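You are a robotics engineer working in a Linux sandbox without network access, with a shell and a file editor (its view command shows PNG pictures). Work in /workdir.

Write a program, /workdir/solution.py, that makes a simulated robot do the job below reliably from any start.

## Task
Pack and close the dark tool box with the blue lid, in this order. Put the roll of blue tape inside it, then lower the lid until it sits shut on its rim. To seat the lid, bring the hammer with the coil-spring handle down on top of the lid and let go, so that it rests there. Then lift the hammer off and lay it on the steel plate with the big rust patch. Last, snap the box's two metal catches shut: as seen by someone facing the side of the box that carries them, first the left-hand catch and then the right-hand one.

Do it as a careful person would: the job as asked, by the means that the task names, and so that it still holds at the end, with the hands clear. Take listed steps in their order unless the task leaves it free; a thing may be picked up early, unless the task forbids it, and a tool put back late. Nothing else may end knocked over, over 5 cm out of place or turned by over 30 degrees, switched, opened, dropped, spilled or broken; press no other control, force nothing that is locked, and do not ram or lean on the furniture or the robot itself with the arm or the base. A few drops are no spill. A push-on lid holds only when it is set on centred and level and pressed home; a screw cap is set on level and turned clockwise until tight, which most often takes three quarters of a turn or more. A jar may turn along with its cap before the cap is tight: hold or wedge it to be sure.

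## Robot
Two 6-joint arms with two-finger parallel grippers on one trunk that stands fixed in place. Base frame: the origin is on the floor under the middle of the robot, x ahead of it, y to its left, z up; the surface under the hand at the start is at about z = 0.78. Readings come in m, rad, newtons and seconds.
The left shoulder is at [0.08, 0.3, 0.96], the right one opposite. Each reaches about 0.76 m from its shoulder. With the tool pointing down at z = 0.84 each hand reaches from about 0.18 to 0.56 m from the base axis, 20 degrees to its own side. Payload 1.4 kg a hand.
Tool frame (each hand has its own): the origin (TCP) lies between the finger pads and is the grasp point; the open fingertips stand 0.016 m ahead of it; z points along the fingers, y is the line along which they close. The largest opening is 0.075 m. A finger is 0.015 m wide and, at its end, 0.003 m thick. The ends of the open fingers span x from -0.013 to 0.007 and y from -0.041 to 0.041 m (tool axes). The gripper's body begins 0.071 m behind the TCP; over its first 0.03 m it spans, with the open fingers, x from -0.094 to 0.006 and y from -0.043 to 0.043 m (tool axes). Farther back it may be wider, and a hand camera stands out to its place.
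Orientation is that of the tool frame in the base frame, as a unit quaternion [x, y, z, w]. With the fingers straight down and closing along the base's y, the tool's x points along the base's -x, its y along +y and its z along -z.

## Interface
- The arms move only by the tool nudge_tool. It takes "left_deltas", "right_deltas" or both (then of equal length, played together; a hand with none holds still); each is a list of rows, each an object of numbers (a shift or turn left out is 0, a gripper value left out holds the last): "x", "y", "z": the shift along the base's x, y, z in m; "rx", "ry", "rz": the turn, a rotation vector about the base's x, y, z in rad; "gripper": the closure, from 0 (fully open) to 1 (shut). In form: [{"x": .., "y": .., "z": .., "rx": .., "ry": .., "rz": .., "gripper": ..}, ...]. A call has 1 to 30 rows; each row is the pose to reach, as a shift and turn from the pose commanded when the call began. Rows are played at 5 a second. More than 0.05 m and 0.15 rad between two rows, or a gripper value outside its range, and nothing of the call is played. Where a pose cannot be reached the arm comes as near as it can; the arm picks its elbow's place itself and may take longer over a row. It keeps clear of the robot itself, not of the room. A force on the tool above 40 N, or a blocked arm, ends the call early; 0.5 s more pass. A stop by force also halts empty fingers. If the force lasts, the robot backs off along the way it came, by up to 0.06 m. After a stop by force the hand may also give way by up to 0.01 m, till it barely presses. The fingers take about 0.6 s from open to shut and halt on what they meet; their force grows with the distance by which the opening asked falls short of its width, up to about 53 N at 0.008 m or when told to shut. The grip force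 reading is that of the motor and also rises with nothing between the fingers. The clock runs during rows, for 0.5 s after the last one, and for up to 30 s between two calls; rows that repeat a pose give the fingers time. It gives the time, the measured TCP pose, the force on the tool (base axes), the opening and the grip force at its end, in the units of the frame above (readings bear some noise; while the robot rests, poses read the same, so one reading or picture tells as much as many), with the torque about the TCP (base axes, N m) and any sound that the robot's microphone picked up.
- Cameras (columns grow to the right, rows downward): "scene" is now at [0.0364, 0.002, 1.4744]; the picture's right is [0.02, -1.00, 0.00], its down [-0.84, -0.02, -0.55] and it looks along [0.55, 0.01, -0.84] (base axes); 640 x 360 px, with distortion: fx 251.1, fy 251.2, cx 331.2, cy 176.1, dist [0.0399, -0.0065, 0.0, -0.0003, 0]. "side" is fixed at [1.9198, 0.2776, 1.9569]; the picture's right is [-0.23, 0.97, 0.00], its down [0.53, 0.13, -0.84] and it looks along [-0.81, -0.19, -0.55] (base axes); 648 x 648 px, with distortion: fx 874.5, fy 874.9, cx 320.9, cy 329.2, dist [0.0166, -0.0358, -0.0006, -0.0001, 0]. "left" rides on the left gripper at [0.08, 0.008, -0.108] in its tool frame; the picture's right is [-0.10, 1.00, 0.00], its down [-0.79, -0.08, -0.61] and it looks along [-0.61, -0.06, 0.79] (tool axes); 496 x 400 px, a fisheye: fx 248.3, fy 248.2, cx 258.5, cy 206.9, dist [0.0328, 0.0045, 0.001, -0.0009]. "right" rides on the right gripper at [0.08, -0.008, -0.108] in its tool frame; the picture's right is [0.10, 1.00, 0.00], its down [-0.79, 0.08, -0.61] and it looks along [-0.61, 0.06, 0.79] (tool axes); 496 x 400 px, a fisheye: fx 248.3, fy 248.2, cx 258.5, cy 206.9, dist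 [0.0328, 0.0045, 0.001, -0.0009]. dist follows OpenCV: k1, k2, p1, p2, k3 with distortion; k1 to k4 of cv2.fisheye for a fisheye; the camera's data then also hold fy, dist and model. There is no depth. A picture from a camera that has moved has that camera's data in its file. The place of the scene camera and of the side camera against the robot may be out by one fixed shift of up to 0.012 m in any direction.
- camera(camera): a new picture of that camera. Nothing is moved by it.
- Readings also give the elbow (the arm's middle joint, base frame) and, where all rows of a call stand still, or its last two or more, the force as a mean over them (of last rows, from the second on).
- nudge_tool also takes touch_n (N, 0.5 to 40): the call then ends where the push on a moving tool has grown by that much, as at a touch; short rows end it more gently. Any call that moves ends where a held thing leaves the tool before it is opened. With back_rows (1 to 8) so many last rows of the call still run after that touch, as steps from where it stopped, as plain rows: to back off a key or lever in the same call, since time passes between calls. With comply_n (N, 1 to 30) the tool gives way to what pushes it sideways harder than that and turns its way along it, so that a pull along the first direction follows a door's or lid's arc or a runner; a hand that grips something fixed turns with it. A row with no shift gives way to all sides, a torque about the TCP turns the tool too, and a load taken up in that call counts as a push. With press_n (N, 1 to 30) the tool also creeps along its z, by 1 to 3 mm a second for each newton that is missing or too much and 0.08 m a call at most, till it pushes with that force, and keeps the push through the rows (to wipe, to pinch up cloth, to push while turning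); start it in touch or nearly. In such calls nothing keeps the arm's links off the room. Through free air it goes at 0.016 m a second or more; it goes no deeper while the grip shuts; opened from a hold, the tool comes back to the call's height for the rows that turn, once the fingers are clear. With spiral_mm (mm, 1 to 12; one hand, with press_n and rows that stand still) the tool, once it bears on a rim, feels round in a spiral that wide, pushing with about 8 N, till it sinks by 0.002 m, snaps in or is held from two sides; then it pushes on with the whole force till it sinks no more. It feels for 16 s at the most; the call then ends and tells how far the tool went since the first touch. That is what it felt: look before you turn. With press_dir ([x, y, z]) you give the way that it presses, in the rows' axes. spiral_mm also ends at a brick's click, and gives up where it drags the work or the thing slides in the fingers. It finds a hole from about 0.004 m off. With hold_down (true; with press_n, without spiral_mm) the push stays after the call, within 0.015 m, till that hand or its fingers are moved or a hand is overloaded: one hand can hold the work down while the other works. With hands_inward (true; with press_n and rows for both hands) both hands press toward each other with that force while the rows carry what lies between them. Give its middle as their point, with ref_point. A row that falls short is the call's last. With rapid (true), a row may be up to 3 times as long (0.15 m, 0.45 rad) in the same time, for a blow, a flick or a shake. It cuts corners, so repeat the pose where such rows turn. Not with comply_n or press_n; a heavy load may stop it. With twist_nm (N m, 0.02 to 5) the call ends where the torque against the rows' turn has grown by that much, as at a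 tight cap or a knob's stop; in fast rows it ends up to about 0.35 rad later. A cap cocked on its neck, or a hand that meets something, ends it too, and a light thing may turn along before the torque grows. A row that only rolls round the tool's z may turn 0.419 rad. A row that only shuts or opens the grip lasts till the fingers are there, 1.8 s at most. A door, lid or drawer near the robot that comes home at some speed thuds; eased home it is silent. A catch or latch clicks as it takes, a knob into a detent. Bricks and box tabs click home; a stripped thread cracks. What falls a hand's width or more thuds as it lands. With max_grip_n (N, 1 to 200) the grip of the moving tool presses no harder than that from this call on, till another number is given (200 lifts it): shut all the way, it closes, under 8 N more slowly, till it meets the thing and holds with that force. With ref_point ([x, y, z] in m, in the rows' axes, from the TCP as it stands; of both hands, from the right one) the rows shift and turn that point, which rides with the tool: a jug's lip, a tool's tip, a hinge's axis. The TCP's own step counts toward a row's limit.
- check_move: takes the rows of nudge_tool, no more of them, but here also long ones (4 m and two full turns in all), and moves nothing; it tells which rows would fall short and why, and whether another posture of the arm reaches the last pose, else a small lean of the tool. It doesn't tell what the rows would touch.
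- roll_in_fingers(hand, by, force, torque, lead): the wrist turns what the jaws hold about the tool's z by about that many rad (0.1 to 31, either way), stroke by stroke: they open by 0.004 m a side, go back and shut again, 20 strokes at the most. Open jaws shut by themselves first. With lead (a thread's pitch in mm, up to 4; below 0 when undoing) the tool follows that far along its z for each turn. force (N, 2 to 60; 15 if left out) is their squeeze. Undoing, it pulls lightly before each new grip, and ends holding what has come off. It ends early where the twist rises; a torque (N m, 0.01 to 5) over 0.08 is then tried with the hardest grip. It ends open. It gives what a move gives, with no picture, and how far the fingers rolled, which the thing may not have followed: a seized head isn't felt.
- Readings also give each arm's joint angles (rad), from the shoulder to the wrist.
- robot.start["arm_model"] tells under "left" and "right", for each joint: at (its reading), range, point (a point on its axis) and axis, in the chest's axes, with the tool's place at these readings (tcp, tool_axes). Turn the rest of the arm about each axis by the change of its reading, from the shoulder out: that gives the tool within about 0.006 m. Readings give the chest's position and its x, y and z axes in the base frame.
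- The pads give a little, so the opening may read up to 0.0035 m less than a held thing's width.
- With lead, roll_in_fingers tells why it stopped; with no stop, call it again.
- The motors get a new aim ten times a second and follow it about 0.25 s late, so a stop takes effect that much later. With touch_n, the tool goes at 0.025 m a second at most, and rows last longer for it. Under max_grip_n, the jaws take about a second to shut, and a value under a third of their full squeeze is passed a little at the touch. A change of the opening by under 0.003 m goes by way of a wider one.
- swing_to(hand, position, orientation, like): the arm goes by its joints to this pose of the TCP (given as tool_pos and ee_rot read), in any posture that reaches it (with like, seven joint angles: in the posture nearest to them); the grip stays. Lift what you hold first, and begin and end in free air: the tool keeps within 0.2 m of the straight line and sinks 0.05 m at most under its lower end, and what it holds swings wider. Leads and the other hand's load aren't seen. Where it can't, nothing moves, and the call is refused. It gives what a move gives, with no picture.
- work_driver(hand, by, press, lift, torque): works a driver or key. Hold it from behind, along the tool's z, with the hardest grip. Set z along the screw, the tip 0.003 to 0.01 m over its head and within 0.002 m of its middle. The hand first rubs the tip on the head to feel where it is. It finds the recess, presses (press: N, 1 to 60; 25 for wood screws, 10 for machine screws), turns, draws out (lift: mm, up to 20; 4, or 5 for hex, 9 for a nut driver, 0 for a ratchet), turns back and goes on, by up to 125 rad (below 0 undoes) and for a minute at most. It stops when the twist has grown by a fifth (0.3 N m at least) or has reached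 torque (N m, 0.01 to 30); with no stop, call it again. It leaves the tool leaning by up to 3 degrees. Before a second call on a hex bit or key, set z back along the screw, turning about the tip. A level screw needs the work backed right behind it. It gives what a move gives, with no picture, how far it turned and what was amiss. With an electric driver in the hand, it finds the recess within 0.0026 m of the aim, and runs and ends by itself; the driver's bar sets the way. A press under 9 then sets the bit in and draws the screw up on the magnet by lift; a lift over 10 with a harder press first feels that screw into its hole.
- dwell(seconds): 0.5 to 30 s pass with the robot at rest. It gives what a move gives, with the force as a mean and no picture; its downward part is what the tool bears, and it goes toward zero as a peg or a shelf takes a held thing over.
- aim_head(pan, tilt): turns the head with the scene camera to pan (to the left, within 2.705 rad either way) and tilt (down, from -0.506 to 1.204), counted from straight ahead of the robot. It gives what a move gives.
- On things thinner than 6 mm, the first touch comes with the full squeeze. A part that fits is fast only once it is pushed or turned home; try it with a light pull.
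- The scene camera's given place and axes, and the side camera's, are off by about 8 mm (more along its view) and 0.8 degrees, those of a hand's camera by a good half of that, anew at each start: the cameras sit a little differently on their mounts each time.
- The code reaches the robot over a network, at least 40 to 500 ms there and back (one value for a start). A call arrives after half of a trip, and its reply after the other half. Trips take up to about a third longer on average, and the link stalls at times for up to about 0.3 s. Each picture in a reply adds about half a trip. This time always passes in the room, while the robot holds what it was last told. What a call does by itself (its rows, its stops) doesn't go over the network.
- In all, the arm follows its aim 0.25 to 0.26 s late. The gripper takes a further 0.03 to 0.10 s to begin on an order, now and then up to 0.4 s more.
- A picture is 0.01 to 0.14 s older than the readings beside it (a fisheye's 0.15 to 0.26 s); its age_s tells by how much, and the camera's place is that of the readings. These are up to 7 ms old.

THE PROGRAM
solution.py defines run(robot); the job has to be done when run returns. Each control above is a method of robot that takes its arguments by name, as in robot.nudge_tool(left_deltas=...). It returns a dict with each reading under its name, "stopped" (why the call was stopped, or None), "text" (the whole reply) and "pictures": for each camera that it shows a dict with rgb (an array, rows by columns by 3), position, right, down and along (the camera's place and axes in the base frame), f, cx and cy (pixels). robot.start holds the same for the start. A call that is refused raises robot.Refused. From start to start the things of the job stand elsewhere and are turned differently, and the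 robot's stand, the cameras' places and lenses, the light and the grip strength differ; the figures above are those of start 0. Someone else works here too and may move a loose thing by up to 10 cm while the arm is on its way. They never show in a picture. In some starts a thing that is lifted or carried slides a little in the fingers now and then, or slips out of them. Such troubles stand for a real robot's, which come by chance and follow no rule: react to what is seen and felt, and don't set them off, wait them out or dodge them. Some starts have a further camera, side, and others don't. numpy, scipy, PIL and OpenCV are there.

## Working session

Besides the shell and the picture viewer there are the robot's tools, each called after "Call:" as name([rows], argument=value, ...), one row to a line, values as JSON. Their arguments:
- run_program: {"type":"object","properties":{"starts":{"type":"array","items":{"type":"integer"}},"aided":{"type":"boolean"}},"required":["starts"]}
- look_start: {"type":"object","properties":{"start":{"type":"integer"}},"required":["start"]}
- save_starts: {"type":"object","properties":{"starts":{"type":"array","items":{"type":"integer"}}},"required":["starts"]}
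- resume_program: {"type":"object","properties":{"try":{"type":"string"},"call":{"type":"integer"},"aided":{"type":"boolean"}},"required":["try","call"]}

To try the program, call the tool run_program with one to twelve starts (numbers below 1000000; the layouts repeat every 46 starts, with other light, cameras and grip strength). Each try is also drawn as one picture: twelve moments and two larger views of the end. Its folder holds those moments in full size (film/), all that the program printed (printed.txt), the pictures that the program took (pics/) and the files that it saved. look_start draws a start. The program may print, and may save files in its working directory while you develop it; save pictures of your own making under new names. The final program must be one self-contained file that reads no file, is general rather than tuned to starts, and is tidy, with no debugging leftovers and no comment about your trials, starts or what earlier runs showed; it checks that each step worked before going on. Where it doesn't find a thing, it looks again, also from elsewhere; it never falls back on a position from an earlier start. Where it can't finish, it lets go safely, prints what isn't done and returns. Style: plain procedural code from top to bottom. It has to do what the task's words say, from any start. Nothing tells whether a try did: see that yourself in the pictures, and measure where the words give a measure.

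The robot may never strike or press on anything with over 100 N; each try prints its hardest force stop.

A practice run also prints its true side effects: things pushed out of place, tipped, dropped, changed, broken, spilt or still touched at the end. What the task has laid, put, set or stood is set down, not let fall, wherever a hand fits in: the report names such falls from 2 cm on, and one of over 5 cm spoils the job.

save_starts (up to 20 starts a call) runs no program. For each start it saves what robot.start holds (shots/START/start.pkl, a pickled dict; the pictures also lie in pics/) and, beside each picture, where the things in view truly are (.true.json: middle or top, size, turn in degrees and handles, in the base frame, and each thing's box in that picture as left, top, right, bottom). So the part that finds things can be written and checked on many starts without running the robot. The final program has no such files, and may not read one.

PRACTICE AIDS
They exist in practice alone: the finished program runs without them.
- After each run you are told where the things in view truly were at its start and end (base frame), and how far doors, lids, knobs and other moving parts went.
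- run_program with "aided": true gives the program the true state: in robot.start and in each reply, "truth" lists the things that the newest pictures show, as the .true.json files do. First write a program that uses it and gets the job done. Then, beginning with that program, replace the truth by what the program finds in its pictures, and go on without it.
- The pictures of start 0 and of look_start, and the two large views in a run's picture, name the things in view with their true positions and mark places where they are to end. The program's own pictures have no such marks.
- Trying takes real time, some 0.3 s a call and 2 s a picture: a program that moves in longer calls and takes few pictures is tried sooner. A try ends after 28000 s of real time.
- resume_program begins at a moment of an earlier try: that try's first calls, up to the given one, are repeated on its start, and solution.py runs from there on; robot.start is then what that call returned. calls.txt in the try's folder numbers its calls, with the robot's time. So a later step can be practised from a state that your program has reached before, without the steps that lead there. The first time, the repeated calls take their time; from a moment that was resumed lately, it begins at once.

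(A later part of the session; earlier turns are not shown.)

```bash
cd /workdir/dev; cat src/70_finding.py src/80_steps.py
```

```text
# ---------------------------------------------------------------- finding things

def views(w):
    """Pictures of the bench for as long as more are wanted: from the head, turned several ways, then from the hands."""
    pan, tilt = w["robot"].start["head pan, tilt"]
    for aside in (0.0, 0.45, -0.45):
        if abs(w["reading"]["head pan, tilt"][0] - pan - aside) > 0.1:
            w["reading"] = w["robot"].aim_head(pan=pan + aside, tilt=tilt)
        yield look(w, "scene")
    for hand, side in zip(HANDS, (1, -1)):
        for x, y in ((0.36, 0.2), (0.36, 0.45), (0.5, 0.3)):
            go(w, hand, np.array([x, side * y, BENCH + 0.36]), astride(0.0, 0.75, 0.0))
            yield look(w, hand)


def find_box(w):
    """Find the box and the angle of its lid."""
    for pic in views(w):
        fits = []
        for lid in sorted((0.0, 1.2, 1.4, 1.6, LID_OPEN), key=lambda angle: abs(angle - w["lid"])):
            if not fits or fits[0][1] < 0.8:
                fits.append((*fit_box(pic, spot_box(pic, lid), lid)[:2], lid))
        pose, score, lid = max(fits, key=lambda fit: fit[1])
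        if score > 0.6:
            w["box"], w["lid"] = np.r_[pose[:2], BENCH, pose[3]], lid
            return
    raise Unfinished("the tool box can't be found")


def find(w, name):
    """Find a loose thing, on the bench or in or on the box. Gives the picture that shows it.

    A doubtful find is taken only once other views have shown nothing better.
    """
    spot = {"tape": spot_tape, "hammer": spot_hammer, "plate": spot_plate}[name]
    finds = []
    for count, pic in enumerate(views(w)):
        finds.append((*spot(without_box(w, pic), np.array([0.52, 0, BENCH]), 0.7), pic))
        if name != "plate":
            level = BOX_FLOOR if w["lid"] > 0 else BOX_HEIGHT + LID_HEIGHT
            finds.append((*spot(pic, w["box"][:3] + level * Z, 0.2), pic))
        if w[name] is not None:
            pose, rating = spot(pic, w[name][:3], 0.04)
            finds.append((pose, rating + 0.15, pic))
        pose, rating, pic = max(finds, key=lambda found: found[1])
        if rating > max(0.8 - 0.05 * count, 0.6):
            w[name] = pose
            return pic
    raise Unfinished("the %s can't be found" % name)


def sight(w, hand, name, shift=0.018, may_be_hidden=False):
    """Look with a hand's camera at a thing whose place is known to within a shift. Gives the pose to aim that hand at."""
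    pic, believed = look(w, hand), w[name]
    on_box = over_box(w, believed, 0.02)
    if not on_box:
        pic = without_box(w, pic)
    edges_of, twist, enough = {"box": (partial(box_edges, lid=w["lid"]), 0.04, 0.45),
                               "tape": (tape_edges, 1e-4, 0.5),
                               "hammer": (partial(hammer_edges, on_box=on_box), 0.06, 0.55),
                               "plate": (plate_edges, 0.1, 0.6)}[name]
    guess = believed
    for _ in range(3):
        pose, score, _ = fit_edges(pic, guess, edges_of, shift, twist)
        last, guess = guess, np.r_[pose[:2], believed[2], pose[3]]
        if length(guess[:2] - last[:2]) < 1.3 * shift:
            break
    if score == 0 and may_be_hidden:
        return believed
    if score < enough or length(guess[:2] - believed[:2]) > 0.07:
        raise Unfinished("the %s isn't where it was" % name)
    w[name] = guess
    return pose


def get_bearings(w):
    """Find the box, clear the arms away, and learn from a closer look how far the head's camera is off."""
    find_box(w)
    park(w, *HANDS)
    find_box(w)
    from_head = w["box"]
    go(w, "left", to_base(from_head, np.array([-0.2, 0.13, 0.2])), astride(from_head[3] - 0.4, 0.5, 0.0))
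    sight(w, "left", "box")
    w["drift"] = w["drift"] + 0.7 * (w["box"][:3] + HAND_BIAS * Y - from_head[:3])
    park(w, "left")


# ---------------------------------------------------------------- taking and putting

def check_held(w):
    hand, name, _ = w["held"]
    if not 0.5 < opening_now(w, hand) / THICKNESS[name] < 1.7:
        raise Unfinished("the %s isn't well between the fingers" % name)


def take(w, hand, name, hold):
    """Come down on a loose thing, looking on the way, grip it with the fingertips on its support, and lift it."""
    grip(w, hand, OPENING[name])
    go(w, hand, *poised(w, hand, w[name], hold))
    pose = sight(w, hand, name)
    try:
        slide(w, hand, *raised(hand, *tool_at(pose, hold), 0.045), tolerance=0.012)
        pose = sight(w, hand, name, 0.007)
        tcp, rot = tool_at(pose, hold)
        slide(w, hand, tcp + 0.022 * Z, rot, tolerance=0.003)
        if abs(touch_down(w, hand, 3, tcp[2])) > 0.018:
            raise Unfinished("the fingers didn't get down beside the %s" % name)
        grip(w, hand, THICKNESS[name] + 0.012)
        press(w, hand, 3, 0.8)
        if not 0.5 < grip(w, hand, 0.0) / THICKNESS[name] < 1.7:
            raise Unfinished("the fingers missed the %s" % name)
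        w["held"] = (hand, name, hold)
    finally:
        if w["held"] is None:
            grip(w, hand, OPENING[name])
        slide(w, hand, *poised(w, hand, pose, hold), tolerance=0.015)
    check_held(w)


def set_down(w, pose, hold, leeway=0.025):
    """Lower what is held from above a pose until it bears there, let go, and rise again."""
    hand, name, _ = w["held"]
    tcp, rot = tool_at(pose, hold)
    try:
        slide(w, hand, *raised(hand, tcp, rot, 0.055), tolerance=0.012)
        slide(w, hand, tcp + 0.025 * Z, rot, tolerance=0.008)
        if abs(touch_down(w, hand, 7, tcp[2])) > leeway:
            raise Unfinished("the %s didn't come to rest where it should" % name)
        grip(w, hand, THICKNESS[name] + 0.018)
        w["held"], w[name] = None, pose
    finally:
        slide(w, hand, *raised(hand, tcp, rot, 0.045))
        slide(w, hand, *poised(w, hand, pose, hold), tolerance=0.015)


def move(w, name, support, plan):
    """Take a loose thing to its place in the frame of the box or the plate. Gives the place where it is then seen."""
    _, hand, hold, place, final_hold = plan
    take(w, hand, name, hold)
    go(w, hand, *poised(w, hand, within(w[support], place), final_hold))
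    check_held(w)
    set_down(w, within(sight(w, hand, support, may_be_hidden=True), place), final_hold)
    sight(w, hand, support, may_be_hidden=True)
    pose = sight(w, hand, name)
    park(w, hand)
    return np.r_[to_own(w[support], pose[:3]), pose[3] - w[support][3]]


def recover(w):
    """After a mishap: set what is still held back where it came from, and draw the arms away."""
    if w["held"] is not None:
        hand, name, hold = w["held"]
        if grip(w, hand, 0.0) < 0.003:
            w["held"] = None
        else:
            go(w, hand, *poised(w, hand, w[name], hold))
            set_down(w, w[name], hold, np.inf)
    park(w, *HANDS)


# ---------------------------------------------------------------- the job

def pack_tape(w):
    find_box(w)
    find(w, "tape")
    if not over_box(w, w["tape"]):
        w["bench"] = to_base(w["tape"], ring(TAPE_OUTER, 0))
        place = move(w, "tape", "box", plan_tape(w))
        if np.any(np.abs(place[:2]) > BOX_HALF - TAPE_OUTER + 0.025):
            raise Unfinished("the tape isn't in the box")


def swing_lid(w, box, choice, start, end, speed):
    tcps, rots = zip(*(lid_grip(box, angle, choice) for angle in np.linspace(start, end, 16)))
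    follow(w, "right", np.array(tcps), np.array(rots), speed)


def shut_lid(w):
    """Ease the lid over its dead point with the fingers astride its bar, then grip the bar and lower it to the rim."""
    find_box(w)
    if w["lid"] == 0:
        return
    choice = plan_lid(w)[0]
    grip(w, "right", 0.055)
    tcp, rot = lid_grip(w["box"], w["lid"], choice)
    go(w, "right", tcp - STANDOFF * rot[:, 2], rot)
    box = sight(w, "right", "box")
    tcp, rot = lid_grip(box, w["lid"], choice)
    try:
        slide(w, "right", tcp - 0.03 * rot[:, 2], rot)
        slide(w, "right", tcp, rot, 0.05)
        ajar = min(LID_AJAR, w["lid"] - 0.05)
        swing_lid(w, box, choice, w["lid"], ajar, 0.04)
        w["lid"] = ajar
        if not 0.015 < grip(w, "right", 0.0, 25) < 0.03:
            raise Unfinished("the lid's bar isn't between the fingers")
        for start, end, speed in ((ajar, 0.4, 0.06), (0.4, 0.2, 0.025), (0.2, -0.03, 0.008)):
            swing_lid(w, box, choice, start, end, speed)
        press(w, "right", 5, 1.2)
        w["lid"] = 0.0
    finally:
        grip(w, "right", 0.045)
        tcp, rot = tool_pose(w, "right")
        slide(w, "right", *backed_off("right", tcp, rot), tolerance=0.02)
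    park(w, "right")
    find_box(w)
    if w["lid"] > 0:
        raise Unfinished("the lid isn't shut")


def seat_lid(w):
    """Rest the hammer on the lid. Where one grip won't serve from the bench to the lid, lay it down on the way."""
    find_box(w)
    clutter = clutter_near(without_box(w, find(w, "hammer")), w["box"], w["hammer"])
    plan = plan_seating(w)
    if plan[0] > 1.1:
        relay = plan_relay(w, clutter)
        if relay[0] < plan[0] - 0.5:
            move(w, "hammer", "box", relay)
            find_box(w)
            find(w, "hammer")
            plan = plan_seating(w)
    place = move(w, "hammer", "box", plan)
    if np.any(np.abs(to_base(place, BALANCE_AT * X)[:2]) > BOX_HALF):
        raise Unfinished("the hammer doesn't rest on the lid")


def lay_hammer(w):
    find_box(w)
    find(w, "hammer")
    if length(w["hammer"][:3] - ARM_ROOT["right"]) > 0.6 and not over_box(w, w["hammer"]):
        seat_lid(w)                               # it has come to lie beyond the right hand's reach
        find(w, "hammer")
    clutter = clutter_near(without_box(w, find(w, "plate")), w["plate"], w["hammer"])
    place = move(w, "hammer", "plate", plan_laying(w, clutter))
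    if np.any(np.abs(to_base(place, BALANCE_AT * X)[:2]) > PLATE_HALF - 0.025):
        raise Unfinished("the hammer doesn't lie well on the plate")
    w["heard"] = ""


def push(w, stroke, choice):
    """Lead the left hand's shut fingertips along a stroke at the box, till it ends, jams or brings a click.

    The soft wrist yields to what it pushes, so the tool is sent on a little at a time from where it has got to.
    """
    grip(w, "left", 0.0, 20)
    tcps, rot = push_poses(w["box"], stroke, choice)
    go(w, "left", tcps[0], rot)
    box = sight(w, "left", "box")
    tcps, rot = push_poses(box, stroke, choice)
    way = np.r_[0, np.cumsum(length(np.diff(tcps, axis=0)))]
    marks = stack(*(np.interp(np.linspace(0, way[-1], round(way[-1] / 0.006)), way, axis) for axis in tcps.T))
    slide(w, "left", marks[0], rot, tolerance=0.008)
    try:
        for _ in range(30):
            gaps = length(marks - tool_pose(w, "left")[0])
            jammed = w["reading"]["left_contact_force"][2] < -11 or gaps.min() > 0.035
            if "click" in w["heard"] or jammed or gaps.argmin() == len(marks) - 1:
                break
            slide(w, "left", marks[min(gaps.argmin() + (2 if gaps.min() < 0.008 else 1), len(marks) - 1)], rot, 0.05)
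    finally:
        tcp = level_with(tool_pose(w, "left")[0], rot, 0.05) + 0.025 * turn(2, box[3])[:, 1]
        slide(w, "left", tcp, rot, tolerance=0.015)


def snap_catch(w, side):
    """Flip a catch up until it clicks. If the arm can't get square to it, first turn the box by a few degrees."""
    if "click" not in w["heard"]:
        find_box(w)
        choice, cost = plan_catch(w, side)
        if cost > 1.2 and not w["turned"]:
            push(w, TURNING_STROKE, plan_push(w, TURNING_STROKE, obstacles(w, ["box"]))[0])
            w["turned"] = True
            park(w, "left")
            find_box(w)
            choice, cost = plan_catch(w, side)
        if cost > 3:
            raise Unfinished("the %s catch is out of reach" % side)
        push(w, CATCH_PIVOTS[side] + CATCH_STROKE, choice)
    if "click" not in w["heard"]:
        raise Unfinished("the %s catch hasn't taken" % side)
    w["heard"] = ""
    w["open catches"].remove(side)


def attempt(w, aim, step):
    """Do a step and tell whether it went well."""
    try:
        step(w)
        return True
    except (Unfinished, w["robot"].Refused) as trouble:
        print("Trouble, trying to %s: %s" % (aim, trouble))
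        return False


def run(robot):
    w = {"robot": robot, "reading": robot.start, "heard": "", "drift": np.zeros(3), "held": None,
         "bench": np.zeros((0, 3)), "box": None, "lid": LID_OPEN, "open catches": ["left", "right"],
         "turned": False,
         "tape": None, "hammer": None, "plate": None}
    steps = [("find the tool box", get_bearings), ("put the tape in the box", pack_tape), ("shut the lid", shut_lid),
             ("rest the hammer on the lid", seat_lid), ("lay the hammer on the plate", lay_hammer),
             ("snap the left catch", partial(snap_catch, side="left")),
             ("snap the right catch", partial(snap_catch, side="right")), ("draw the hands clear", recover)]
    for index, (aim, step) in enumerate(steps):
        for _ in range(5):
            if attempt(w, aim, step):
                print("Done:", aim)
                break
            any(attempt(w, "let go and draw back", recover) for _ in range(3))
        else:
            print("Not done:", "; ".join(aim for aim, _ in steps[index:]))
            return
```

```bash
cd /workdir/dev; cat src/30_pictures.py src/35_things.py
```

```text
# ---------------------------------------------------------------- pictures

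def project(pic, points):
    """Pixels of points in the base frame; what lies too far off the axis is put outside the picture."""
    local = (points - pic["position"]) @ np.stack([pic["right"], pic["down"], pic["along"]], -1)
    x, y, z = local[..., 0], local[..., 1], local[..., 2]
    k, off = pic["dist"], np.hypot(x, y) + 1e-9
    if pic["model"] == "fisheye":
        angle = np.minimum(np.arctan2(off, z), 1.7)
        sq = angle * angle
        radius = angle * (1 + sq * (k[0] + sq * (k[1] + sq * (k[2] + sq * k[3]))))
    else:
        slope = np.minimum(off / np.maximum(z, 1e-6), 2.6)
        sq = slope * slope
        radius = slope * (1 + sq * (k[0] + sq * (k[1] + sq * k[4])))
    return np.stack([pic["cx"] + pic["f"] * radius * x / off, pic["cy"] + pic["fy"] * radius * y / off], -1)


def sample(image, pixels):
    """Values of an image at pixels of any shape; 0 outside."""
    grid = pixels.reshape(-1, pixels.shape[-2], 2).astype(np.float32)
    return cv2.remap(image, grid, None, cv2.INTER_LINEAR).reshape(pixels.shape[:-1] + image.shape[2:])


def cover(pic, mask, centres, radii):
    """Blank the hull of some balls out of a mask."""
    ray = unit(centres - pic["position"])
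    across = unit(np.cross(ray, pic["down"] + 0.01))
    angle = np.linspace(0, 2 * np.pi, 10, endpoint=False)[:, None, None]
    rim = centres + radii[:, None] * (np.cos(angle) * across + np.sin(angle) * np.cross(ray, across))
    ahead = ray @ pic["along"] > 0.1
    if ahead.any():
        cv2.fillConvexPoly(mask, cv2.convexHull(project(pic, rim[:, ahead]).reshape(-1, 2).astype(np.int32)), 0)


def prepare(w, name, pic):
    """Add to a picture its cues (brightness, blueness, redness, roughness) and the mask of what the robot leaves free."""
    pic = dict(pic, name=name, position=pic["position"] + (name == "scene") * w["drift"])
    pic["pivot"] = tool_pose(w, name)[0] if name in HANDS else pic["position"]
    rgb = pic["rgb"].astype(np.float32)
    free = np.full(rgb.shape[:2], 1, np.uint8)
    if pic["model"] == "fisheye":
        rows, cols = np.indices(free.shape)
        free[np.hypot(cols - pic["cx"], rows - pic["cy"]) > 1.06 * pic["f"]] = 0
    for hand in HANDS:
        centres, radii = arm_balls(hand, joints_now(w, hand), tool_balls(opening_now(w, hand)))
        tcp, rot = tool_pose(w, hand)
        for balls in load_balls(w, hand):
            cover(pic, free, tcp + balls[:, :3] @ rot.T, balls[:, 3])
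        if hand == name:
            half = opening_now(w, hand) / 2
            finger = np.array([[x, half + y, z] for x, y, z in FINGER_CORNERS])
            body = np.array([[x, y, z] for x in (0.006, -0.09) for y in (-0.046, 0.046) for z in (-0.064, -0.16)])
            for part in (finger, finger * [1, -1, 1], body):
                cover(pic, free, tcp + part @ rot.T, np.full(len(part), 0.0045))
        else:
            for group in (range(25), range(25, 28), [23, 28, 29, 30], [30, 31, 32, 33], [31, 37, 38, 39]):
                cover(pic, free, centres[group], radii[group] + 0.008)
    if name == "scene":
        cover(pic, free, STAND + STAND_HALF * np.array(list(itertools.product((-1, 1), repeat=3))), np.full(8, 0.015))
    red, green, blue = np.log(cv2.GaussianBlur(rgb, (0, 0), 0.8) + 6).transpose(2, 0, 1)
    bright = np.log(rgb.mean(2) + 6)
    smooth = cv2.GaussianBlur(bright, (0, 0), 3) if name in HANDS else cv2.medianBlur(bright, 5)
    rough = cv2.GaussianBlur(np.abs(bright - smooth), (0, 0), 2 if name in HANDS else 1.2)
    pic["cues"] = np.dstack([bright, blue - red, red - green, rough])
    pic["free"] = free.astype(np.float32)
    return pic


def look(w, name):
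    return prepare(w, name, w["robot"].camera(camera=name)["pictures"][name])


def slab(half, rings, corner):
    """Vertices of a rounded rectangular solid; rings lists (height, inset)."""
    angles = np.radians(np.arange(0, 360, 90)[:, None] + [0, 45, 90])
    signs = np.array([[1, 1], [-1, 1], [-1, -1], [1, -1]])[:, None]
    return np.vstack([np.c_[(signs * (half - inset - corner) + corner * stack(np.cos(angles), np.sin(angles)))
                            .reshape(-1, 2), np.full(12, height)] for height, inset in rings])


def hidden(eye, points, vertices):
    """Which points lie behind a convex solid, seen from the eye."""
    planes = ConvexHull(vertices).equations
    start = planes[:, :3] @ eye + planes[:, 3] + 0.001
    rate = (points - eye) @ planes[:, :3].T
    cross = -start / np.where(np.abs(rate) < 1e-9, 1e-9, rate)
    enter = np.where(rate < 0, cross, 0).max(-1)
    leave = np.where(rate >= 0, cross, 1).min(-1)
    return enter < np.minimum(leave, 0.99)


def contrast(bright=0.0, blue=0.0, red=0.0, rough=0.0, reverse=-1.0):
    """How the cues should rise across an edge, going outward, and how much a fall counts as an edge too."""
    return np.array([bright, blue, red, rough, reverse])


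def strew(eye, starts, ends, middle, expected, step):
    """Points along lines, a set angle apart from the eye. Rows: point, outward direction, expected contrast."""
    rows = [np.zeros((0, 11))]
    for a, b in zip(starts, ends):
        outward = unit(np.cross(a - eye, b - eye))
        outward = outward * np.sign(outward @ (a - middle))
        count = round(length(unit(a - eye) - unit(b - eye)) / step)
        points = a + (np.arange(count)[:, None] + 0.5) / max(count, 1) * (b - a)
        rows.append(np.c_[points, np.tile(np.r_[outward, expected], (count, 1))])
    return np.vstack(rows)


def outline(eye, vertices, expected, step):
    """Edge rows round a convex solid as the eye sees it."""
    hull = ConvexHull(vertices)
    facing = hull.equations[:, :3] @ eye + hull.equations[:, 3] > 0
    face, corner = np.nonzero(facing[:, None] & ~facing[hull.neighbors])
    starts, ends = (vertices[hull.simplices[face, (corner + k) % 3]] for k in (1, 2))
    return strew(eye, starts, ends, vertices.mean(0), expected, step)


def visible(eye, edges, solids):
    for vertices in solids:
        edges = edges[~hidden(eye, edges[:, :3], vertices)]
    return edges


def place_in_view(pic, pose, points, change):
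    """Pixels of a thing's points when its pose (x, y, yaw) and the camera's (height, turn) are changed."""
    rot = Rotation.from_rotvec(-change[:, 4:]).as_matrix()
    origin = pose[:3] + change[:, :3] * [1, 1, -1] - pic["pivot"]
    own = points @ np.swapaxes(rot @ turn(2, pose[3] + change[:, 3]), -1, -2)
    return project(pic, own + (apply(rot, origin) + pic["pivot"])[:, None])


def fit_edges(pic, pose, edges_of, shift, twist):
    """Fit a thing's edges to a picture, letting the camera be somewhat off too.

    shift and twist tell how well the pose is known. Gives the pose, its share of edges that are met, and the change.
    From a hand's camera the pose is the one that the hand must aim for, so its height takes up the hand's own error.
    """
    lean = 0.045 if pic["name"] in HANDS else 0.01
    doubt = np.array([shift, shift, 0.006, twist, lean, lean, lean])
    change, reach, score = np.zeros(7), 2.5 * doubt, 0.0
    for blur in (7, 3.5, 1.4) if pic["name"] in HANDS else (4, 2, 1.1):
        seen = pose + change[:4] * [1, 1, -1, 1]
        eye = pic["pivot"] + Rotation.from_rotvec(change[4:]).apply(pic["position"] - pic["pivot"])
        edges = edges_of(to_own(seen, eye), 5 / pic["f"])
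        if len(edges) < 25:
            return pose, 0.0, change
        here = place_in_view(pic, pose, edges[:, :3], change[None])[0]
        normal = unit(place_in_view(pic, pose, edges[:, :3] + 0.001 * edges[:, 3:6], change[None])[0] - here)
        keep = sample(pic["free"], here) > 0.9
        if keep.sum() < 25:
            return pose, 0.0, change
        edges, normal = edges[keep], normal[keep]
        weight = cv2.GaussianBlur(pic["free"], (0, 0), blur)[..., None] + 1e-3
        smooth = cv2.GaussianBlur(pic["cues"] * pic["free"][..., None], (0, 0), blur) / weight
        slopes = np.dstack([np.gradient(smooth, axis=1), np.gradient(smooth, axis=0)])
        slopes = (slopes * 2.5 * blur * pic["free"][..., None]).astype(np.float32)
        mix = np.c_[normal[:, :1] * edges[:, 6:10], normal[:, 1:] * edges[:, 6:10]]

        def support(changes):
            step = np.einsum("nki,ki->nk", sample(slopes, place_in_view(pic, pose, edges[:, :3], changes)), mix)
            step = np.maximum(step, -edges[:, 10] * step)
            return step / np.sqrt(step * step + 0.3 ** 2)

        def cost(changes):
            return -support(changes).sum(-1) * 150 / max(len(edges), 100) + 0.5 * np.sum((changes / doubt) ** 2, -1)

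        change = minimise(cost, change - reach, change + reach, 50, 40, guess=change)[0]
        reach = np.minimum(reach, [0.015, 0.015, 0.008, 0.06, 0.04, 0.04, 0.04])
        score = float(np.mean(support(change[None]) > 0.35))
    found = pose + change[:4] * [1, 1, -1 if pic["name"] in HANDS else 0, 1]
    return found, score, change


def from_above(pic, pose, radius, pitch):
    """The cues and the free mask in a level plane round a pose. Columns run along its x, rows along its y."""
    ticks = np.arange(-radius, radius, pitch)
    points = to_base(pose, stack(ticks[None], ticks[:, None], 0))
    pixels = project(pic, points)
    return sample(pic["cues"], pixels), sample(pic["free"], pixels), points


def scan(pic, middle, radius, yaws, maps_of, judge, pitch=0.003):
    """Try each place within a radius of a point, and each yaw, for a flat thing. Gives the best pose and its rating.

    maps_of turns cues seen from above into maps. judge rates all places at once from the means of these maps over
    rectangles of the thing's own frame; a mean is NaN where too little of its rectangle is seen.
    """
    span = radius + 0.15
    cues, free, points = from_above(pic, np.r_[middle, 0], span, pitch)
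    layers = np.dstack([maps_of(cues, free, pitch) * free[..., None], free]).astype(np.float32)
    size, rim = len(free), round(0.15 / pitch)
    offsets = (np.arange(rim, size - rim) - span / pitch) * pitch
    inside = np.hypot(offsets[None], offsets[:, None]) <= radius
    best = (np.r_[middle, 0], -1.0)
    for yaw in yaws:
        spin = cv2.getRotationMatrix2D((span / pitch, span / pitch), np.degrees(yaw), 1)
        sums = cv2.integral(cv2.warpAffine(layers, spin, (size, size)), sdepth=cv2.CV_32F).transpose(2, 0, 1)

        def mean(index, *rectangle):
            left, right, low, high = (np.round(np.array(rectangle) / pitch + 0.5).astype(int) + rim)
            count = len(offsets)

            def total(table):
                band = table[high:high + count] - table[low:low + count]
                return band[:, right:right + count] - band[:, left:left + count]

            seen = total(sums[-1])
            return total(sums[index]) / np.where(seen > 0.4 * (right - left) * (high - low), seen, np.nan)

        rating = np.where(inside, np.nan_to_num(judge(mean), nan=-1), -1)
        row, column = np.unravel_index(rating.argmax(), rating.shape)
        if rating[row, column] > best[1]:
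            best = (np.r_[to_base(np.r_[middle, yaw], stack(offsets[column], offsets[row], 0)), yaw], rating[row, column])
    return best


def against_surroundings(cues, free, pitch):
    """The cues less their median over some 7 cm."""
    filled = np.where(free[..., None] > 0.5, cues, np.median(cues[free > 0.5], 0) if free.max() > 0.5 else 0)
    coded = np.clip((filled - [2, -2, -2, 0]) * 60, 0, 255).astype(np.uint8)
    return (coded.astype(np.float32) - cv2.medianBlur(coded, 2 * round(0.035 / pitch) + 1)) / 60


def vote(value, scale):
    """From -1 to 1, and 0 where nothing is seen."""
    return np.nan_to_num(np.clip(value / scale, -1, 1))


# ---------------------------------------------------------------- the box in a picture

# Lines in mm from a catch's pivot: the sides of its bright mounting plate, and the outline of its keeper on the lid.
CATCH_LINES = [([(-23, -5, 7), (-23, -5, 21)], contrast(bright=-1, reverse=0)),
               ([(23, -5, 7), (23, -5, 21)], contrast(bright=-1, reverse=0)),
               ([(-18, -1, 26), (-18, -1, 33), (18, -1, 33), (18, -1, 26)], contrast(blue=1, reverse=0))]


def body_solid():
    return slab(BOX_HALF, [(0.0, 0.003), (0.005, 0.0), (BOX_HEIGHT, 0.0)], 0.012)


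def lid_solid(angle):
    rings = [(0.0, 0.0), (LID_HEIGHT - LID_BEVEL, 0.0), (LID_HEIGHT, LID_BEVEL)]
    return on_lid(angle, slab(BOX_HALF, rings, 0.012) + [0, -HINGE[1], 0])


def bar_solid(angle):
    return on_lid(angle, BAR + slab(BAR_HALF, [(-0.0045, 0.004), (0.0, 0.0), (0.0045, 0.004)], 0.002))


def box_edges(eye, step, lid):
    """The box's edges: its dark body against brighter things, its blue lid against less blue ones, the grey bar."""
    body, top = body_solid(), lid_solid(lid)
    bar = outline(eye, bar_solid(lid), contrast(blue=1, reverse=0), step / 2)
    parts = [visible(eye, outline(eye, body, contrast(bright=1, reverse=0.5), step), [top]),
             visible(eye, outline(eye, top, contrast(blue=-1), step), [body]),
             visible(eye, outline(eye, top, contrast(bright=0.7, reverse=1), 2 * step), [body]),
             visible(eye, bar[np.abs(bar[:, 0]) < BAR_HALF[0] - 0.008], [body, top])]
    if lid < 0.1:
        rim = top[:12]
        seam = strew(eye, rim, np.roll(rim, 1, 0), top.mean(0), contrast(blue=-1), step)
        parts.append(visible(eye, seam, [top, body - [0, 0, 0.002]]))
        for pivot, (corners, expected) in itertools.product(CATCH_PIVOTS.values(), CATCH_LINES):
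            line = pivot + np.array(corners) / 1000
            parts.append(visible(eye, strew(eye, line[:-1], line[1:], pivot + 0.022 * Z, expected, step / 3), [top, body]))
    return np.vstack(parts)


def fit_box(pic, pose, lid, shift=0.018):
    return fit_edges(pic, pose, partial(box_edges, lid=lid), shift, 0.04)


def bench_colour(pic):
    cues, free, _ = from_above(pic, np.array([0.55, 0, BENCH, 0]), 0.4, 0.01)
    seen = cues[free > 0.5] if free.max() > 0.5 else cues[0]
    return np.median(seen[seen[:, 0] >= np.percentile(seen[:, 0], 60)], 0)


def spot_box(pic, lid):
    """The pose of the box, with its lid at an angle, whose outlines hold the most of dark and of blue."""
    small = cv2.resize(np.dstack([pic["cues"] - bench_colour(pic), pic["free"]]), None, None, 0.25, 0.25, cv2.INTER_AREA)
    bright, blue, _, _, free = small.transpose(2, 0, 1)
    like_lid = np.tanh((blue - 0.17) / 0.07) * free
    like_body = np.minimum(np.tanh((-bright - 0.5) / 0.15), np.tanh((0.2 - np.abs(blue - 0.06)) / 0.07)) * free
    worth = np.stack([0 * free, 0.6 * like_body, like_lid]).reshape(3, -1)
    cells, solids = np.arange(free.size), (body_solid()[12:], lid_solid(lid))

    def cost(rows):
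        poses, costs = stack(rows[:, 0], rows[:, 1], BENCH, rows[:, 2])[:, None], []
        for shapes in zip(*((project(pic, to_base(poses, solid)) * 4 - 6).astype(np.int32) for solid in solids)):
            labels = np.zeros(free.shape, np.uint8)
            for label, shape in enumerate(shapes, 1):
                cv2.fillConvexPoly(labels, cv2.convexHull(shape), label, shift=4)
            costs.append(-worth[labels.ravel(), cells].sum())
        return np.array(costs)

    x, y, yaw = minimise(cost, [0.3, -0.5, -0.7], [0.85, 0.3, 0.7], 40, 30)[0]
    return np.array([x, y, BENCH, yaw])


def without_box(w, pic):
    """The picture with the box blanked out."""
    free = pic["free"].copy()
    for solid in (body_solid(), lid_solid(w["lid"])):
        cover(pic, free, to_base(w["box"], solid), np.full(len(solid), 0.004))
    return dict(pic, free=free)


# ---------------------------------------------------------------- tape, hammer and plate in a picture

def tape_edges(eye, step):
    """The blue roll against the bench, and its blue top against its cardboard core."""
    roll, core = np.vstack([ring(TAPE_OUTER, 0), ring(TAPE_OUTER, TAPE_HEIGHT)]), ring(TAPE_CORE, TAPE_HEIGHT)
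    return np.vstack([outline(eye, roll, contrast(blue=-1, reverse=0), step),
                      strew(eye, core, np.roll(core, 1, 0), core.mean(0), contrast(blue=1, reverse=0), step)])


def spot_tape(pic, middle, radius):
    """The roll: a blue ring round a middle that isn't blue, with little blue around."""
    def maps_of(cues, free, pitch):
        return cues[..., 1:2]

    def judge(mean):
        hole, votes = mean(0, -0.02, 0.02, -0.02, 0.02), []
        for x, y, _ in ring(1, 0, 12):
            def spot(at):
                return mean(0, at * x - 0.004, at * x + 0.004, at * y - 0.004, at * y + 0.004)
            blue = spot(0.049)
            votes.append(vote(np.minimum(blue - spot(0.029), blue - hole), 0.5) + vote(blue - spot(0.078), 0.5))
        return np.mean(votes, 0) / 2

    pose, rating = scan(pic, middle + TAPE_HEIGHT * Z, radius, [0.0], maps_of, judge)
    return pose - [0, 0, TAPE_HEIGHT, 0], rating


def hammer_solids():
    """Shaft, coil and head."""
    def rod(stations, radii):
        return np.vstack([ring(radius, at, 10)[:, [2, 0, 1]] for at, radius in zip(stations, radii)])

    def lying(points):
        return points + (SHAFT_HEIGHT + (BALANCE_AT - points[:, :1]) * HAMMER_SLOPE) * Z

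    head = rod(np.array([-1, -0.55, 0.55, 1]) * HEAD_HALF, np.array([0.25, 1, 1, 0.25]) * HEAD_RADIUS)[:, [1, 0, 2]]
    coil = rod(np.linspace(COIL_FROM, COIL_TO, 5), np.array([0.55, 0.9, 1, 0.9, 0.55]) * COIL_RADIUS)
    return lying(rod([COIL_TO, HEAD_AT], [SHAFT_RADIUS] * 2)), lying(coil), lying(head + HEAD_AT * X)


def hammer_edges(eye, step, on_box):
    """The hammer is less blue than the lid, but darker and bluer than the bench; its coil and head look rough."""
    shaft, coil, head = hammer_solids()
    steel = {"blue": 3} if on_box else {"bright": 0.7, "blue": -1.5}
    sides = outline(eye, shaft, contrast(**steel), step / 2)
    faint = {cue: rise / 3 for cue, rise in steel.items()}
    return np.vstack([visible(eye, sides[np.abs(sides[:, 3]) < 0.5], [coil, head]),
                      outline(eye, coil, contrast(**faint, rough=-4), step),
                      visible(eye, outline(eye, head, contrast(**faint, rough=-3), step), [shaft])])


def spot_hammer(pic, middle, radius):
    """The hammer: a thin dark shaft, a thicker coil in line with it at one end, and a head across the other."""
    def maps_of(cues, free, pitch):
        apart = against_surroundings(cues, free, pitch)
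        on_blue = cues[..., 1] - apart[..., 1] > 0.1
        odd = np.minimum(np.abs(apart[..., 0]) + 2 * np.abs(apart[..., 1]), 0.7)
        return np.dstack([-apart[..., 0] - 2.5 * apart[..., 1] * on_blue, odd, 3 * cues[..., 3]])

    def judge(mean):
        def stripe(index, start, end, half, gap):
            sides = np.fmax(mean(index, start, end, gap, gap + 0.008), mean(index, start, end, -gap - 0.008, -gap))
            return mean(index, start, end, -half, half) - sides

        shaft = sum(vote(stripe(0, at, at + 0.036, 0.004, 0.01), 0.4) for at in (0.002, 0.04, 0.078)) / 3
        coil = sum(vote(np.maximum(*(stripe(index, at, at + 0.04, 0.012, 0.02) for index in (1, 2))), 0.25)
                   for at in (-0.135, -0.095, -0.055)) / 3
        head = sum(vote(mean(1, 0.126, 0.14, at, at + 0.036)
                        - np.fmax(mean(1, 0.1, 0.112, at, at + 0.036), mean(1, 0.146, 0.149, at, at + 0.036)), 0.25)
                   for at in (-0.05, 0.014)) / 2
        return (shaft + coil + head + np.minimum(np.minimum(shaft, coil), head)) / 4

    pose, rating = scan(pic, middle + SHAFT_HEIGHT * Z, radius, np.radians(np.arange(0, 360, 4)), maps_of, judge)
    return pose - [0, 0, SHAFT_HEIGHT, 0], rating


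def plate_edges(eye, step):
    return outline(eye, slab(PLATE_HALF, [(0, 0), (PLATE_HEIGHT, 0)], 0.002), contrast(bright=1.5, reverse=0), step)


def spot_plate(pic, middle, radius):
    """The plate: a broad red-brown patch within a grey border."""
    def maps_of(cues, free, pitch):
        return np.dstack([cues[..., 2] - 0.5 * cues[..., 1], cues[..., 0]])

    def judge(mean):
        long, wide = PLATE_HALF
        borders = [(long - 0.012, long - 0.002, -wide, wide), (0.002 - long, 0.012 - long, -wide, wide),
                   (-long, long, wide - 0.01, wide - 0.002), (-long, long, 0.002 - wide, 0.01 - wide)]
        beyond = [(long + 0.003, long + 0.015, -wide, wide), (-long - 0.015, -long - 0.003, -wide, wide),
                  (-long, long, wide + 0.003, wide + 0.015), (-long, long, -wide - 0.015, -wide - 0.003)]
        rust = [mean(0, x, x + 0.045, y, y + 0.03) for x in (-0.045, 0) for y in (-0.03, 0)]
        patch = np.mean([vote(part - mean(0, *border), 0.5) for part in rust for border in borders], 0)
        rim = np.mean([vote(mean(1, *outer) - mean(1, *inner), 0.5) for inner, outer in zip(borders, beyond)], 0)
        return 0.7 * patch + 0.3 * rim

    pose, rating = scan(pic, middle + PLATE_HEIGHT * Z, radius, np.radians(np.arange(0, 180, 7.5)), maps_of, judge, 0.004)
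    return pose - [0, 0, PLATE_HEIGHT, 0], rating


def clutter_near(pic, pose, hammer):
    """A function that tells, for points near a pose, how much the bench there looks like some thing (from 0 to 1).

    The hammer doesn't count, and nor does what lies right at the pose.
    """
    pitch, radius = 0.003, 0.5
    cues, free, places = from_above(pic, pose + [0, 0, 0.012, 0], radius, pitch)
    odd = np.clip(np.abs(against_surroundings(cues, free, pitch)[..., 0]) / 0.3 - 1, 0, 1) * (free > 0.9)
    odd *= distance_to(hammer_blocks(hammer), places) > 0.02
    odd = cv2.dilate(cv2.GaussianBlur(odd.astype(np.float32), (0, 0), 3), np.ones((11, 11)))

    def clutter(points):
        own = to_own(pose, points)[..., :2]
        return sample(odd, (own + radius) / pitch) * np.any(np.abs(own) > PLATE_HALF + 0.04, -1)

    return clutter
```

```bash
cd /workdir/dev; cat devwrap.py ed.py viz2.py pick.py build.sh par.sh t_p.py; ls; ls /workdir /workdir/runs 2>/dev/null | head -50
```

```text
# ---------------------------------------------------------------- DEV
import pickle as _pk, time as _tm, traceback as _tb, copy as _cp
_CHEAT=False
_print=print;_lines=[]
def print(*a):
    t=' '.join(str(x) for x in a);_lines.append(t)
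    if t.startswith(('Trouble','Not done','Traceback')): _print(t[:170] if t[0]!='T' or t[2]=='o' else t)
class _Rec:
    def __init__(s,robot): s.r=robot;s.start=robot.start;s.Refused=robot.Refused;s.log=[];s.notes=[];s.T={};s.add('start',{},robot.start);s.t=0
    def add(s,n,k,r):
        for t in r.get('truth',[]): s.T[t['name']]=t
        r=dict(r);s.t=r.get('time',getattr(s,'t',0))
        if r.get('pictures'):
            r['pictures']={c:dict(p,rgb=None,png=cv2.imencode('.png',p['rgb'])[1]) for c,p in r['pictures'].items()}
        r.pop('arm_model',None)
        s.log.append((n,k,r))
    def __getattr__(s,n):
        def f(**k):
            r=getattr(s.r,n)(**k);s.add(n,k,r)
            extra={x:r[x] for x in r if x not in s.start and x not in ('taken','truth') and 'joints allow' not in x and 'mean force' not in x}
            if r.get('stopped') or extra: print('   #%d'%(len(s.log)-1),(r.get('stopped') or '')[:90],*[str(v)[:110] for v in extra.values()])
            return r
        return f
    def save(s): open('dev.txt','w').write('\n'.join(_lines)+'\n');_pk.dump(s.log,open('log.pkl','wb'));_pk.dump(s.notes,open('notes.pkl','wb'))
_NAMES={'tape':'masking tape','hammer':'chipping hammer','plate':'rusty base plate','box':'tool box'}
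def _true(w,name):
    T=w['robot'].T;t=T.get(_NAMES[name])
    if t is None: return None
    if name=='box': return np.array([*t['centre'][:2],BENCH,wrap(np.radians(t['yaw']+180))])
    return np.array([*t['centre'][:2],BENCH+(BOX_HEIGHT+LID_HEIGHT if t['centre'][2]>0.94 else 0),0 if name=='tape' else np.radians(t['yaw'])])
def _err(w,name,pose):
    t=_true(w,name)
    if t is None or pose is None: return None
    e=pose-t;per=np.pi if name=='plate' else 2*np.pi;e[3]=0 if name=='tape' else (e[3]+per/2)%per-per/2
    return np.round(e*[1000,1000,1000,57.3]).astype(int)
def _at(w): return '#%d t%.0f'%(len(w['robot'].log)-1,w['robot'].t)
_scores=[]
def _spy(name):
    f=globals()[name]
    def g(*a,**k):
        r=f(*a,**k);_scores.append(round(float(r[1]),2));return r
    globals()[name]=g
for _n in ('fit_edges','spot_tape','spot_hammer','spot_plate'): _spy(_n)
def _state(w): return _cp.deepcopy({k:v for k,v in w.items() if k not in('robot','reading')})
_look=look
def look(w,name):
    p=_look(w,name);w['robot'].notes.append((len(w['robot'].log)-1,_doing[0],_state(w)));return p
_doing=['']
def _seeing(fn,name_of):
    f=globals()[fn]
    def g(w,*a,**k):
        name=name_of(a);_scores.clear();bad=None;r=None;_doing[0]=(fn,name,*a[:1])
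        try: r=f(w,*a,**k)
        except Unfinished as e: bad=e
        pose=r if fn=='sight' else w[name];e=None if bad else _err(w,name,pose);_doing[0]=''
        print('  ',_at(w),fn,*a,_scores,'FAILED' if bad else ('err %s'%e if e is not None else 'at %s'%pose),'lid %.2f'%w['lid'] if name=='box' else '')
        if _CHEAT and (bad or (e is not None and np.abs(e[:2]).max()>(35 if fn=="sight" else 45))) and _true(w,name) is not None:
            print('     (truth used)');w[name]=_true(w,name);return w[name] if fn=='sight' else look(w,'scene')
        if bad: raise bad
        return r
    globals()[fn]=g
_seeing('sight',lambda a:a[1]);_seeing('find',lambda a:a[0]);_seeing('find_box',lambda a:'box')
def _plan(fn):
    f=globals()[fn]
    def g(w,*a):
        t=_tm.process_time();r=f(w,*a)
        print('  ',fn,'%.0fs'%(_tm.process_time()-t),*(['%.2f'%r[0],r[1],'hold',r[2][0],r[2][1][:,2],'place',r[3]] if len(r)>2 else ['%.2f'%r[1],r[0]]));return r
    globals()[fn]=g
for _n in ('plan_relay','plan_tape','plan_seating','plan_laying','plan_lid','plan_catch'): _plan(_n)
_press=press
_td=touch_down
def touch_down(w,hand,force,expected):
    a=tool_pose(w,hand)[0];n=len(w['robot'].log);r=_td(w,hand,force,expected);b=tool_pose(w,hand)[0]
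    print('  ',_at(w),'touch',force,'calls',len(w['robot'].log)-n,'moved',np.round((b-a)*1000),'z %.4f'%b[2],'above %.0f'%(r*1000));return r
_grip=grip
def grip(w,hand,opening,*a):
    r=_grip(w,hand,opening,*a)
    if opening==0: print('  ',_at(w),'shut',hand,r)
    return r
_push=push
def push(w,stroke,choice):
    n=len(w['robot'].log)
    try: _push(w,stroke,choice)
    finally: print('  ',_at(w),'push calls',len(w['robot'].log)-n,'heard',w['heard'])
_pp=plan_path
def plan_path(w,hand,start,goal):
    t=_tm.process_time();r=_pp(w,hand,start,goal);t=_tm.process_time()-t
    if t>2.5: print('  ',_at(w),'path %.1fs'%t)
    return r
_run=run
def run(robot):
    np.set_printoptions(precision=3,suppress=True,linewidth=160)
    rec=_Rec(robot)
    try: _run(rec)
    except Exception: print(_tb.format_exc())
    finally: rec.save()
H='/workdir/dev/src/10_head.py';A='/workdir/dev/src/20_arm.py';P='/workdir/dev/src/30_pictures.py';T='/workdir/dev/src/35_things.py';M='/workdir/dev/src/50_motion.py';L='/workdir/dev/src/60_plans.py';F='/workdir/dev/src/70_finding.py';S='/workdir/dev/src/80_steps.py'
ALL=[H,A,P,T,M,L,F,S]
def sub(a,b,n=1):
    hits=[p for p in ALL if a in open(p).read()]
    if not hits or (n==1 and (len(hits)>1 or open(hits[0]).read().count(a)>1)): print('!! NOT APPLIED (%d files):'%len(hits),a[:90]);return
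    for p in hits:
        s=open(p).read();open(p,'w').write(s.replace(a,b))
def between(a,b,new):
    "replace from the start of a up to the start of b (None: end of file)"
    hits=[p for p in ALL if a in open(p).read()]
    if len(hits)!=1: print('!! NOT APPLIED',a);return
    s=open(hits[0]).read();i=s.index(a);j=len(s) if b is None else s.index(b,i+1);open(hits[0],'w').write(s[:i]+new+s[j:])
def func(name,new):
    "replace a whole top-level function"
    import re
    hits=[p for p in ALL if '\ndef %s('%name in open(p).read()]
    if len(hits)!=1: print('!! NOT APPLIED',name);return
    s=open(hits[0]).read();i=s.index('\ndef %s('%name)+1;m=re.search(r'\n\n\n(?=[^\s])',s[i:]);j=len(s) if m is None else i+m.start()
    if new.strip(): s=s[:i]+new.strip('\n')+(s[j:] if m else '\n')
    else: s=s[:i]+s[j+3:] if m else s[:i].rstrip('\n')+'\n'
    open(hits[0],'w').write(s)
import sys; sys.path.insert(0,'/workdir/dev')
from lib import *
loadsrc(globals());exec(open('/workdir/dev/viz.py').read())
np.set_printoptions(precision=2,suppress=True,linewidth=250)
NAMES={'tape':'masking tape','hammer':'chipping hammer','plate':'rusty base plate','box':'tool box'}
def looks(path):
    "yield (index, doing, w, raw picture, truth) for each look of a logged run"
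    log=pickle.load(open(path+'/log.pkl','rb'));notes={i:(d,s) for i,d,s in pickle.load(open(path+'/notes.pkl','rb'))};T={};reading=None
    for i,(n,k,r) in enumerate(log):
        if 'left_tool_pos' in r: reading=r
        for t in r.get('truth',[]): T[t['name']]=t
        if i in notes:
            d,s=notes[i];w=dict(s,reading=reading);p=dict(r['pictures'][k['camera']]);p['rgb']=cv2.imdecode(p['png'],1);p['name']=k['camera']
            yield i,d,w,p,dict(T)
def true_of(T,name):
    t=T.get(NAMES[name])
    if t is None: return None
    if name=='box': return np.array([*t['centre'][:2],BENCH,wrap(np.radians(t['yaw']+180))])
    return np.array([*t['centre'][:2],BENCH+(BOX_HEIGHT+LID_HEIGHT if t['centre'][2]>0.94 else 0),0 if name=='tape' else np.radians(t['yaw'])])
def err_of(T,name,pose):
    t=true_of(T,name)
    if t is None: return np.zeros(4,int)
    e=pose-t;per=np.pi if name=='plate' else 2*np.pi;e[3]=0 if name=='tape' else (e[3]+per/2)%per-per/2
    return np.round(e*[1000,1000,1000,57.3]).astype(int)
_fe=fit_edges;last={}
def fit_edges(pic,pose,edges_of,*a,**k):
    r=_fe(pic,pose,edges_of,*a,**k);last.update(pic=pic,pose=pose,edges_of=edges_of,r=r);return r
def replay(w,p,name):
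    global look
    look=lambda w,n:prepare(w,n,p)
    try: return sight(dict(w),p['name'],name)
    except Unfinished: return None
if __name__=='__main__':
    ims=[];want=sys.argv[1].split(',')
    for path in sys.argv[2:]:
        for i,d,w,p,T in looks(path):
            if d and d[0]=='sight' and (d[1] in want or str(i) in want):
                replay(w,p,d[1]);r=last['r']
                ims.append(label(draw_fit(last['pic'],last['pose'],r[2],last['edges_of'],1.0),'%s #%d %.2f %s'%(path.split('/')[-1],i,r[1],err_of(T,d[1],r[0]))))
    cv2.imwrite('/workdir/dev/m0.png',tile(ims,4))
"pick.py scale cols run:index,index ... : sightings with their fits"
import sys; sys.path.insert(0,'/workdir/dev')
from viz2 import *
k=float(sys.argv[1]);ims=[]
for a in sys.argv[3:]:
    run,ids=a.split(':');ids=[int(i) for i in ids.split(',')]
    for i,d,w,p,T in looks('/workdir/runs/'+run):
        if i in ids:
            if d and d[0]=='sight':
                replay(w,p,d[1]);r=last['r'];im=draw_fit(last['pic'],last['pose'],r[2],last['edges_of'],1.0);t='%.2f %s'%(r[1],err_of(T,d[1],r[0]))
            else: im=np.clip(255*(p['rgb'][:,:,::-1]/255.)**.7,0,255).astype(np.uint8);t=''
            ims.append(label(cv2.resize(im[:330] if im.shape[0]==400 else im,None,fx=k,fy=k,interpolation=cv2.INTER_AREA),'%s #%d %s'%(run.split('start')[1],i,t)))
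cv2.imwrite('/workdir/dev/m0.png',tile(ims,int(sys.argv[2])))
#!/bin/bash
# build.sh [extra files...]
cd /workdir; cat dev/src/*.py "$@" > solution.py; python3 -m py_compile solution.py
#!/bin/bash
export OMP_NUM_THREADS=1 OPENBLAS_NUM_THREADS=1
python3 $1 "range(0,46,2)" > /tmp/a.txt 2>&1 &
python3 $1 "range(1,46,2)" > /tmp/b.txt 2>&1; wait; sort -s -n /tmp/a.txt /tmp/b.txt
import sys,time; sys.path.insert(0,'/workdir/dev')
from lib import *
loadsrc(globals())
np.set_printoptions(precision=2,suppress=True,linewidth=200)
def world(s):
    T=truth(s);return {'box':tpose(T,'tool box'),'lid':LID_OPEN,'open catches':['left','right'],'tape':tpose(T,'masking tape'),'hammer':tpose(T,'chipping hammer'),'plate':tpose(T,'rusty base plate'),'held':None,'drift':np.zeros(3),'bench':to_base(tpose(T,'masking tape'),ring(TAPE_OUTER,0))},T
if __name__=='__main__':
  for s in eval(sys.argv[1]):
    w,T=world(s);t=time.time();w['lid']=0;w['tape']=None;b=plan_seating(w);t1=time.time()
    w['hammer']=within(w['box'],b[3]);c=plan_laying(w,lambda p:0*p[...,0])
    print(s,'| seat %.2f'%b[0],b[2][0],b[2][1][:,2],b[3],'| lay %.2f'%c[0],c[2][0],c[2][1][:,2],'yaw own %.0f base %.0f'%(np.degrees(wrap(c[3][3])),np.degrees(wrap(c[3][3]+w['plate'][3]))),'%.0f %.0f'%(t1-t,time.time()-t1),flush=True)
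build.sh
cheat.py
devwrap.py
ed.py
exp1.py
exp2.py
exp3.py
exp_common.py
lib.py
m0.png
m1.png
mont.py
moves.py
par.sh
pick.py
showlog.py
src
summ.py
t_all.py
t_arm.py
t_ask.py
t_box.py
t_c.py
t_cal.py
t_catch.py
t_cmd.py
t_cue.py
t_cv.py
t_find.py
t_geo.py
t_h.py
t_ham.py
t_held.py
t_lid.py
t_moved.py
t_num.py
t_opt.py
t_p.py
t_p2.py
t_rect.py
t_s.py
t_sp.py
t_strokes.py
t_t.py
t_v.py
t_why.py
viz.py
viz2.py
/workdir:
__pycache__
dev
pics
runs
shots
solution.py
start0

/workdir/runs:
004_start19
005_start19
006_start8
007_start20
008_start20
009_start20
010_start20
010_start6
011_start0
011_start16
011_start19
011_start2
011_start29
011_start3
011_start36
011_start40
012_start46
012_start48
012_start49
012_start65
012_start75
012_start82
012_start86
012_start89
013_start1
013_start10
013_start121
013_start135
013_start18
013_start26
013_start4
013_start5
013_start7
013_start9
013_start94
013_start95
```

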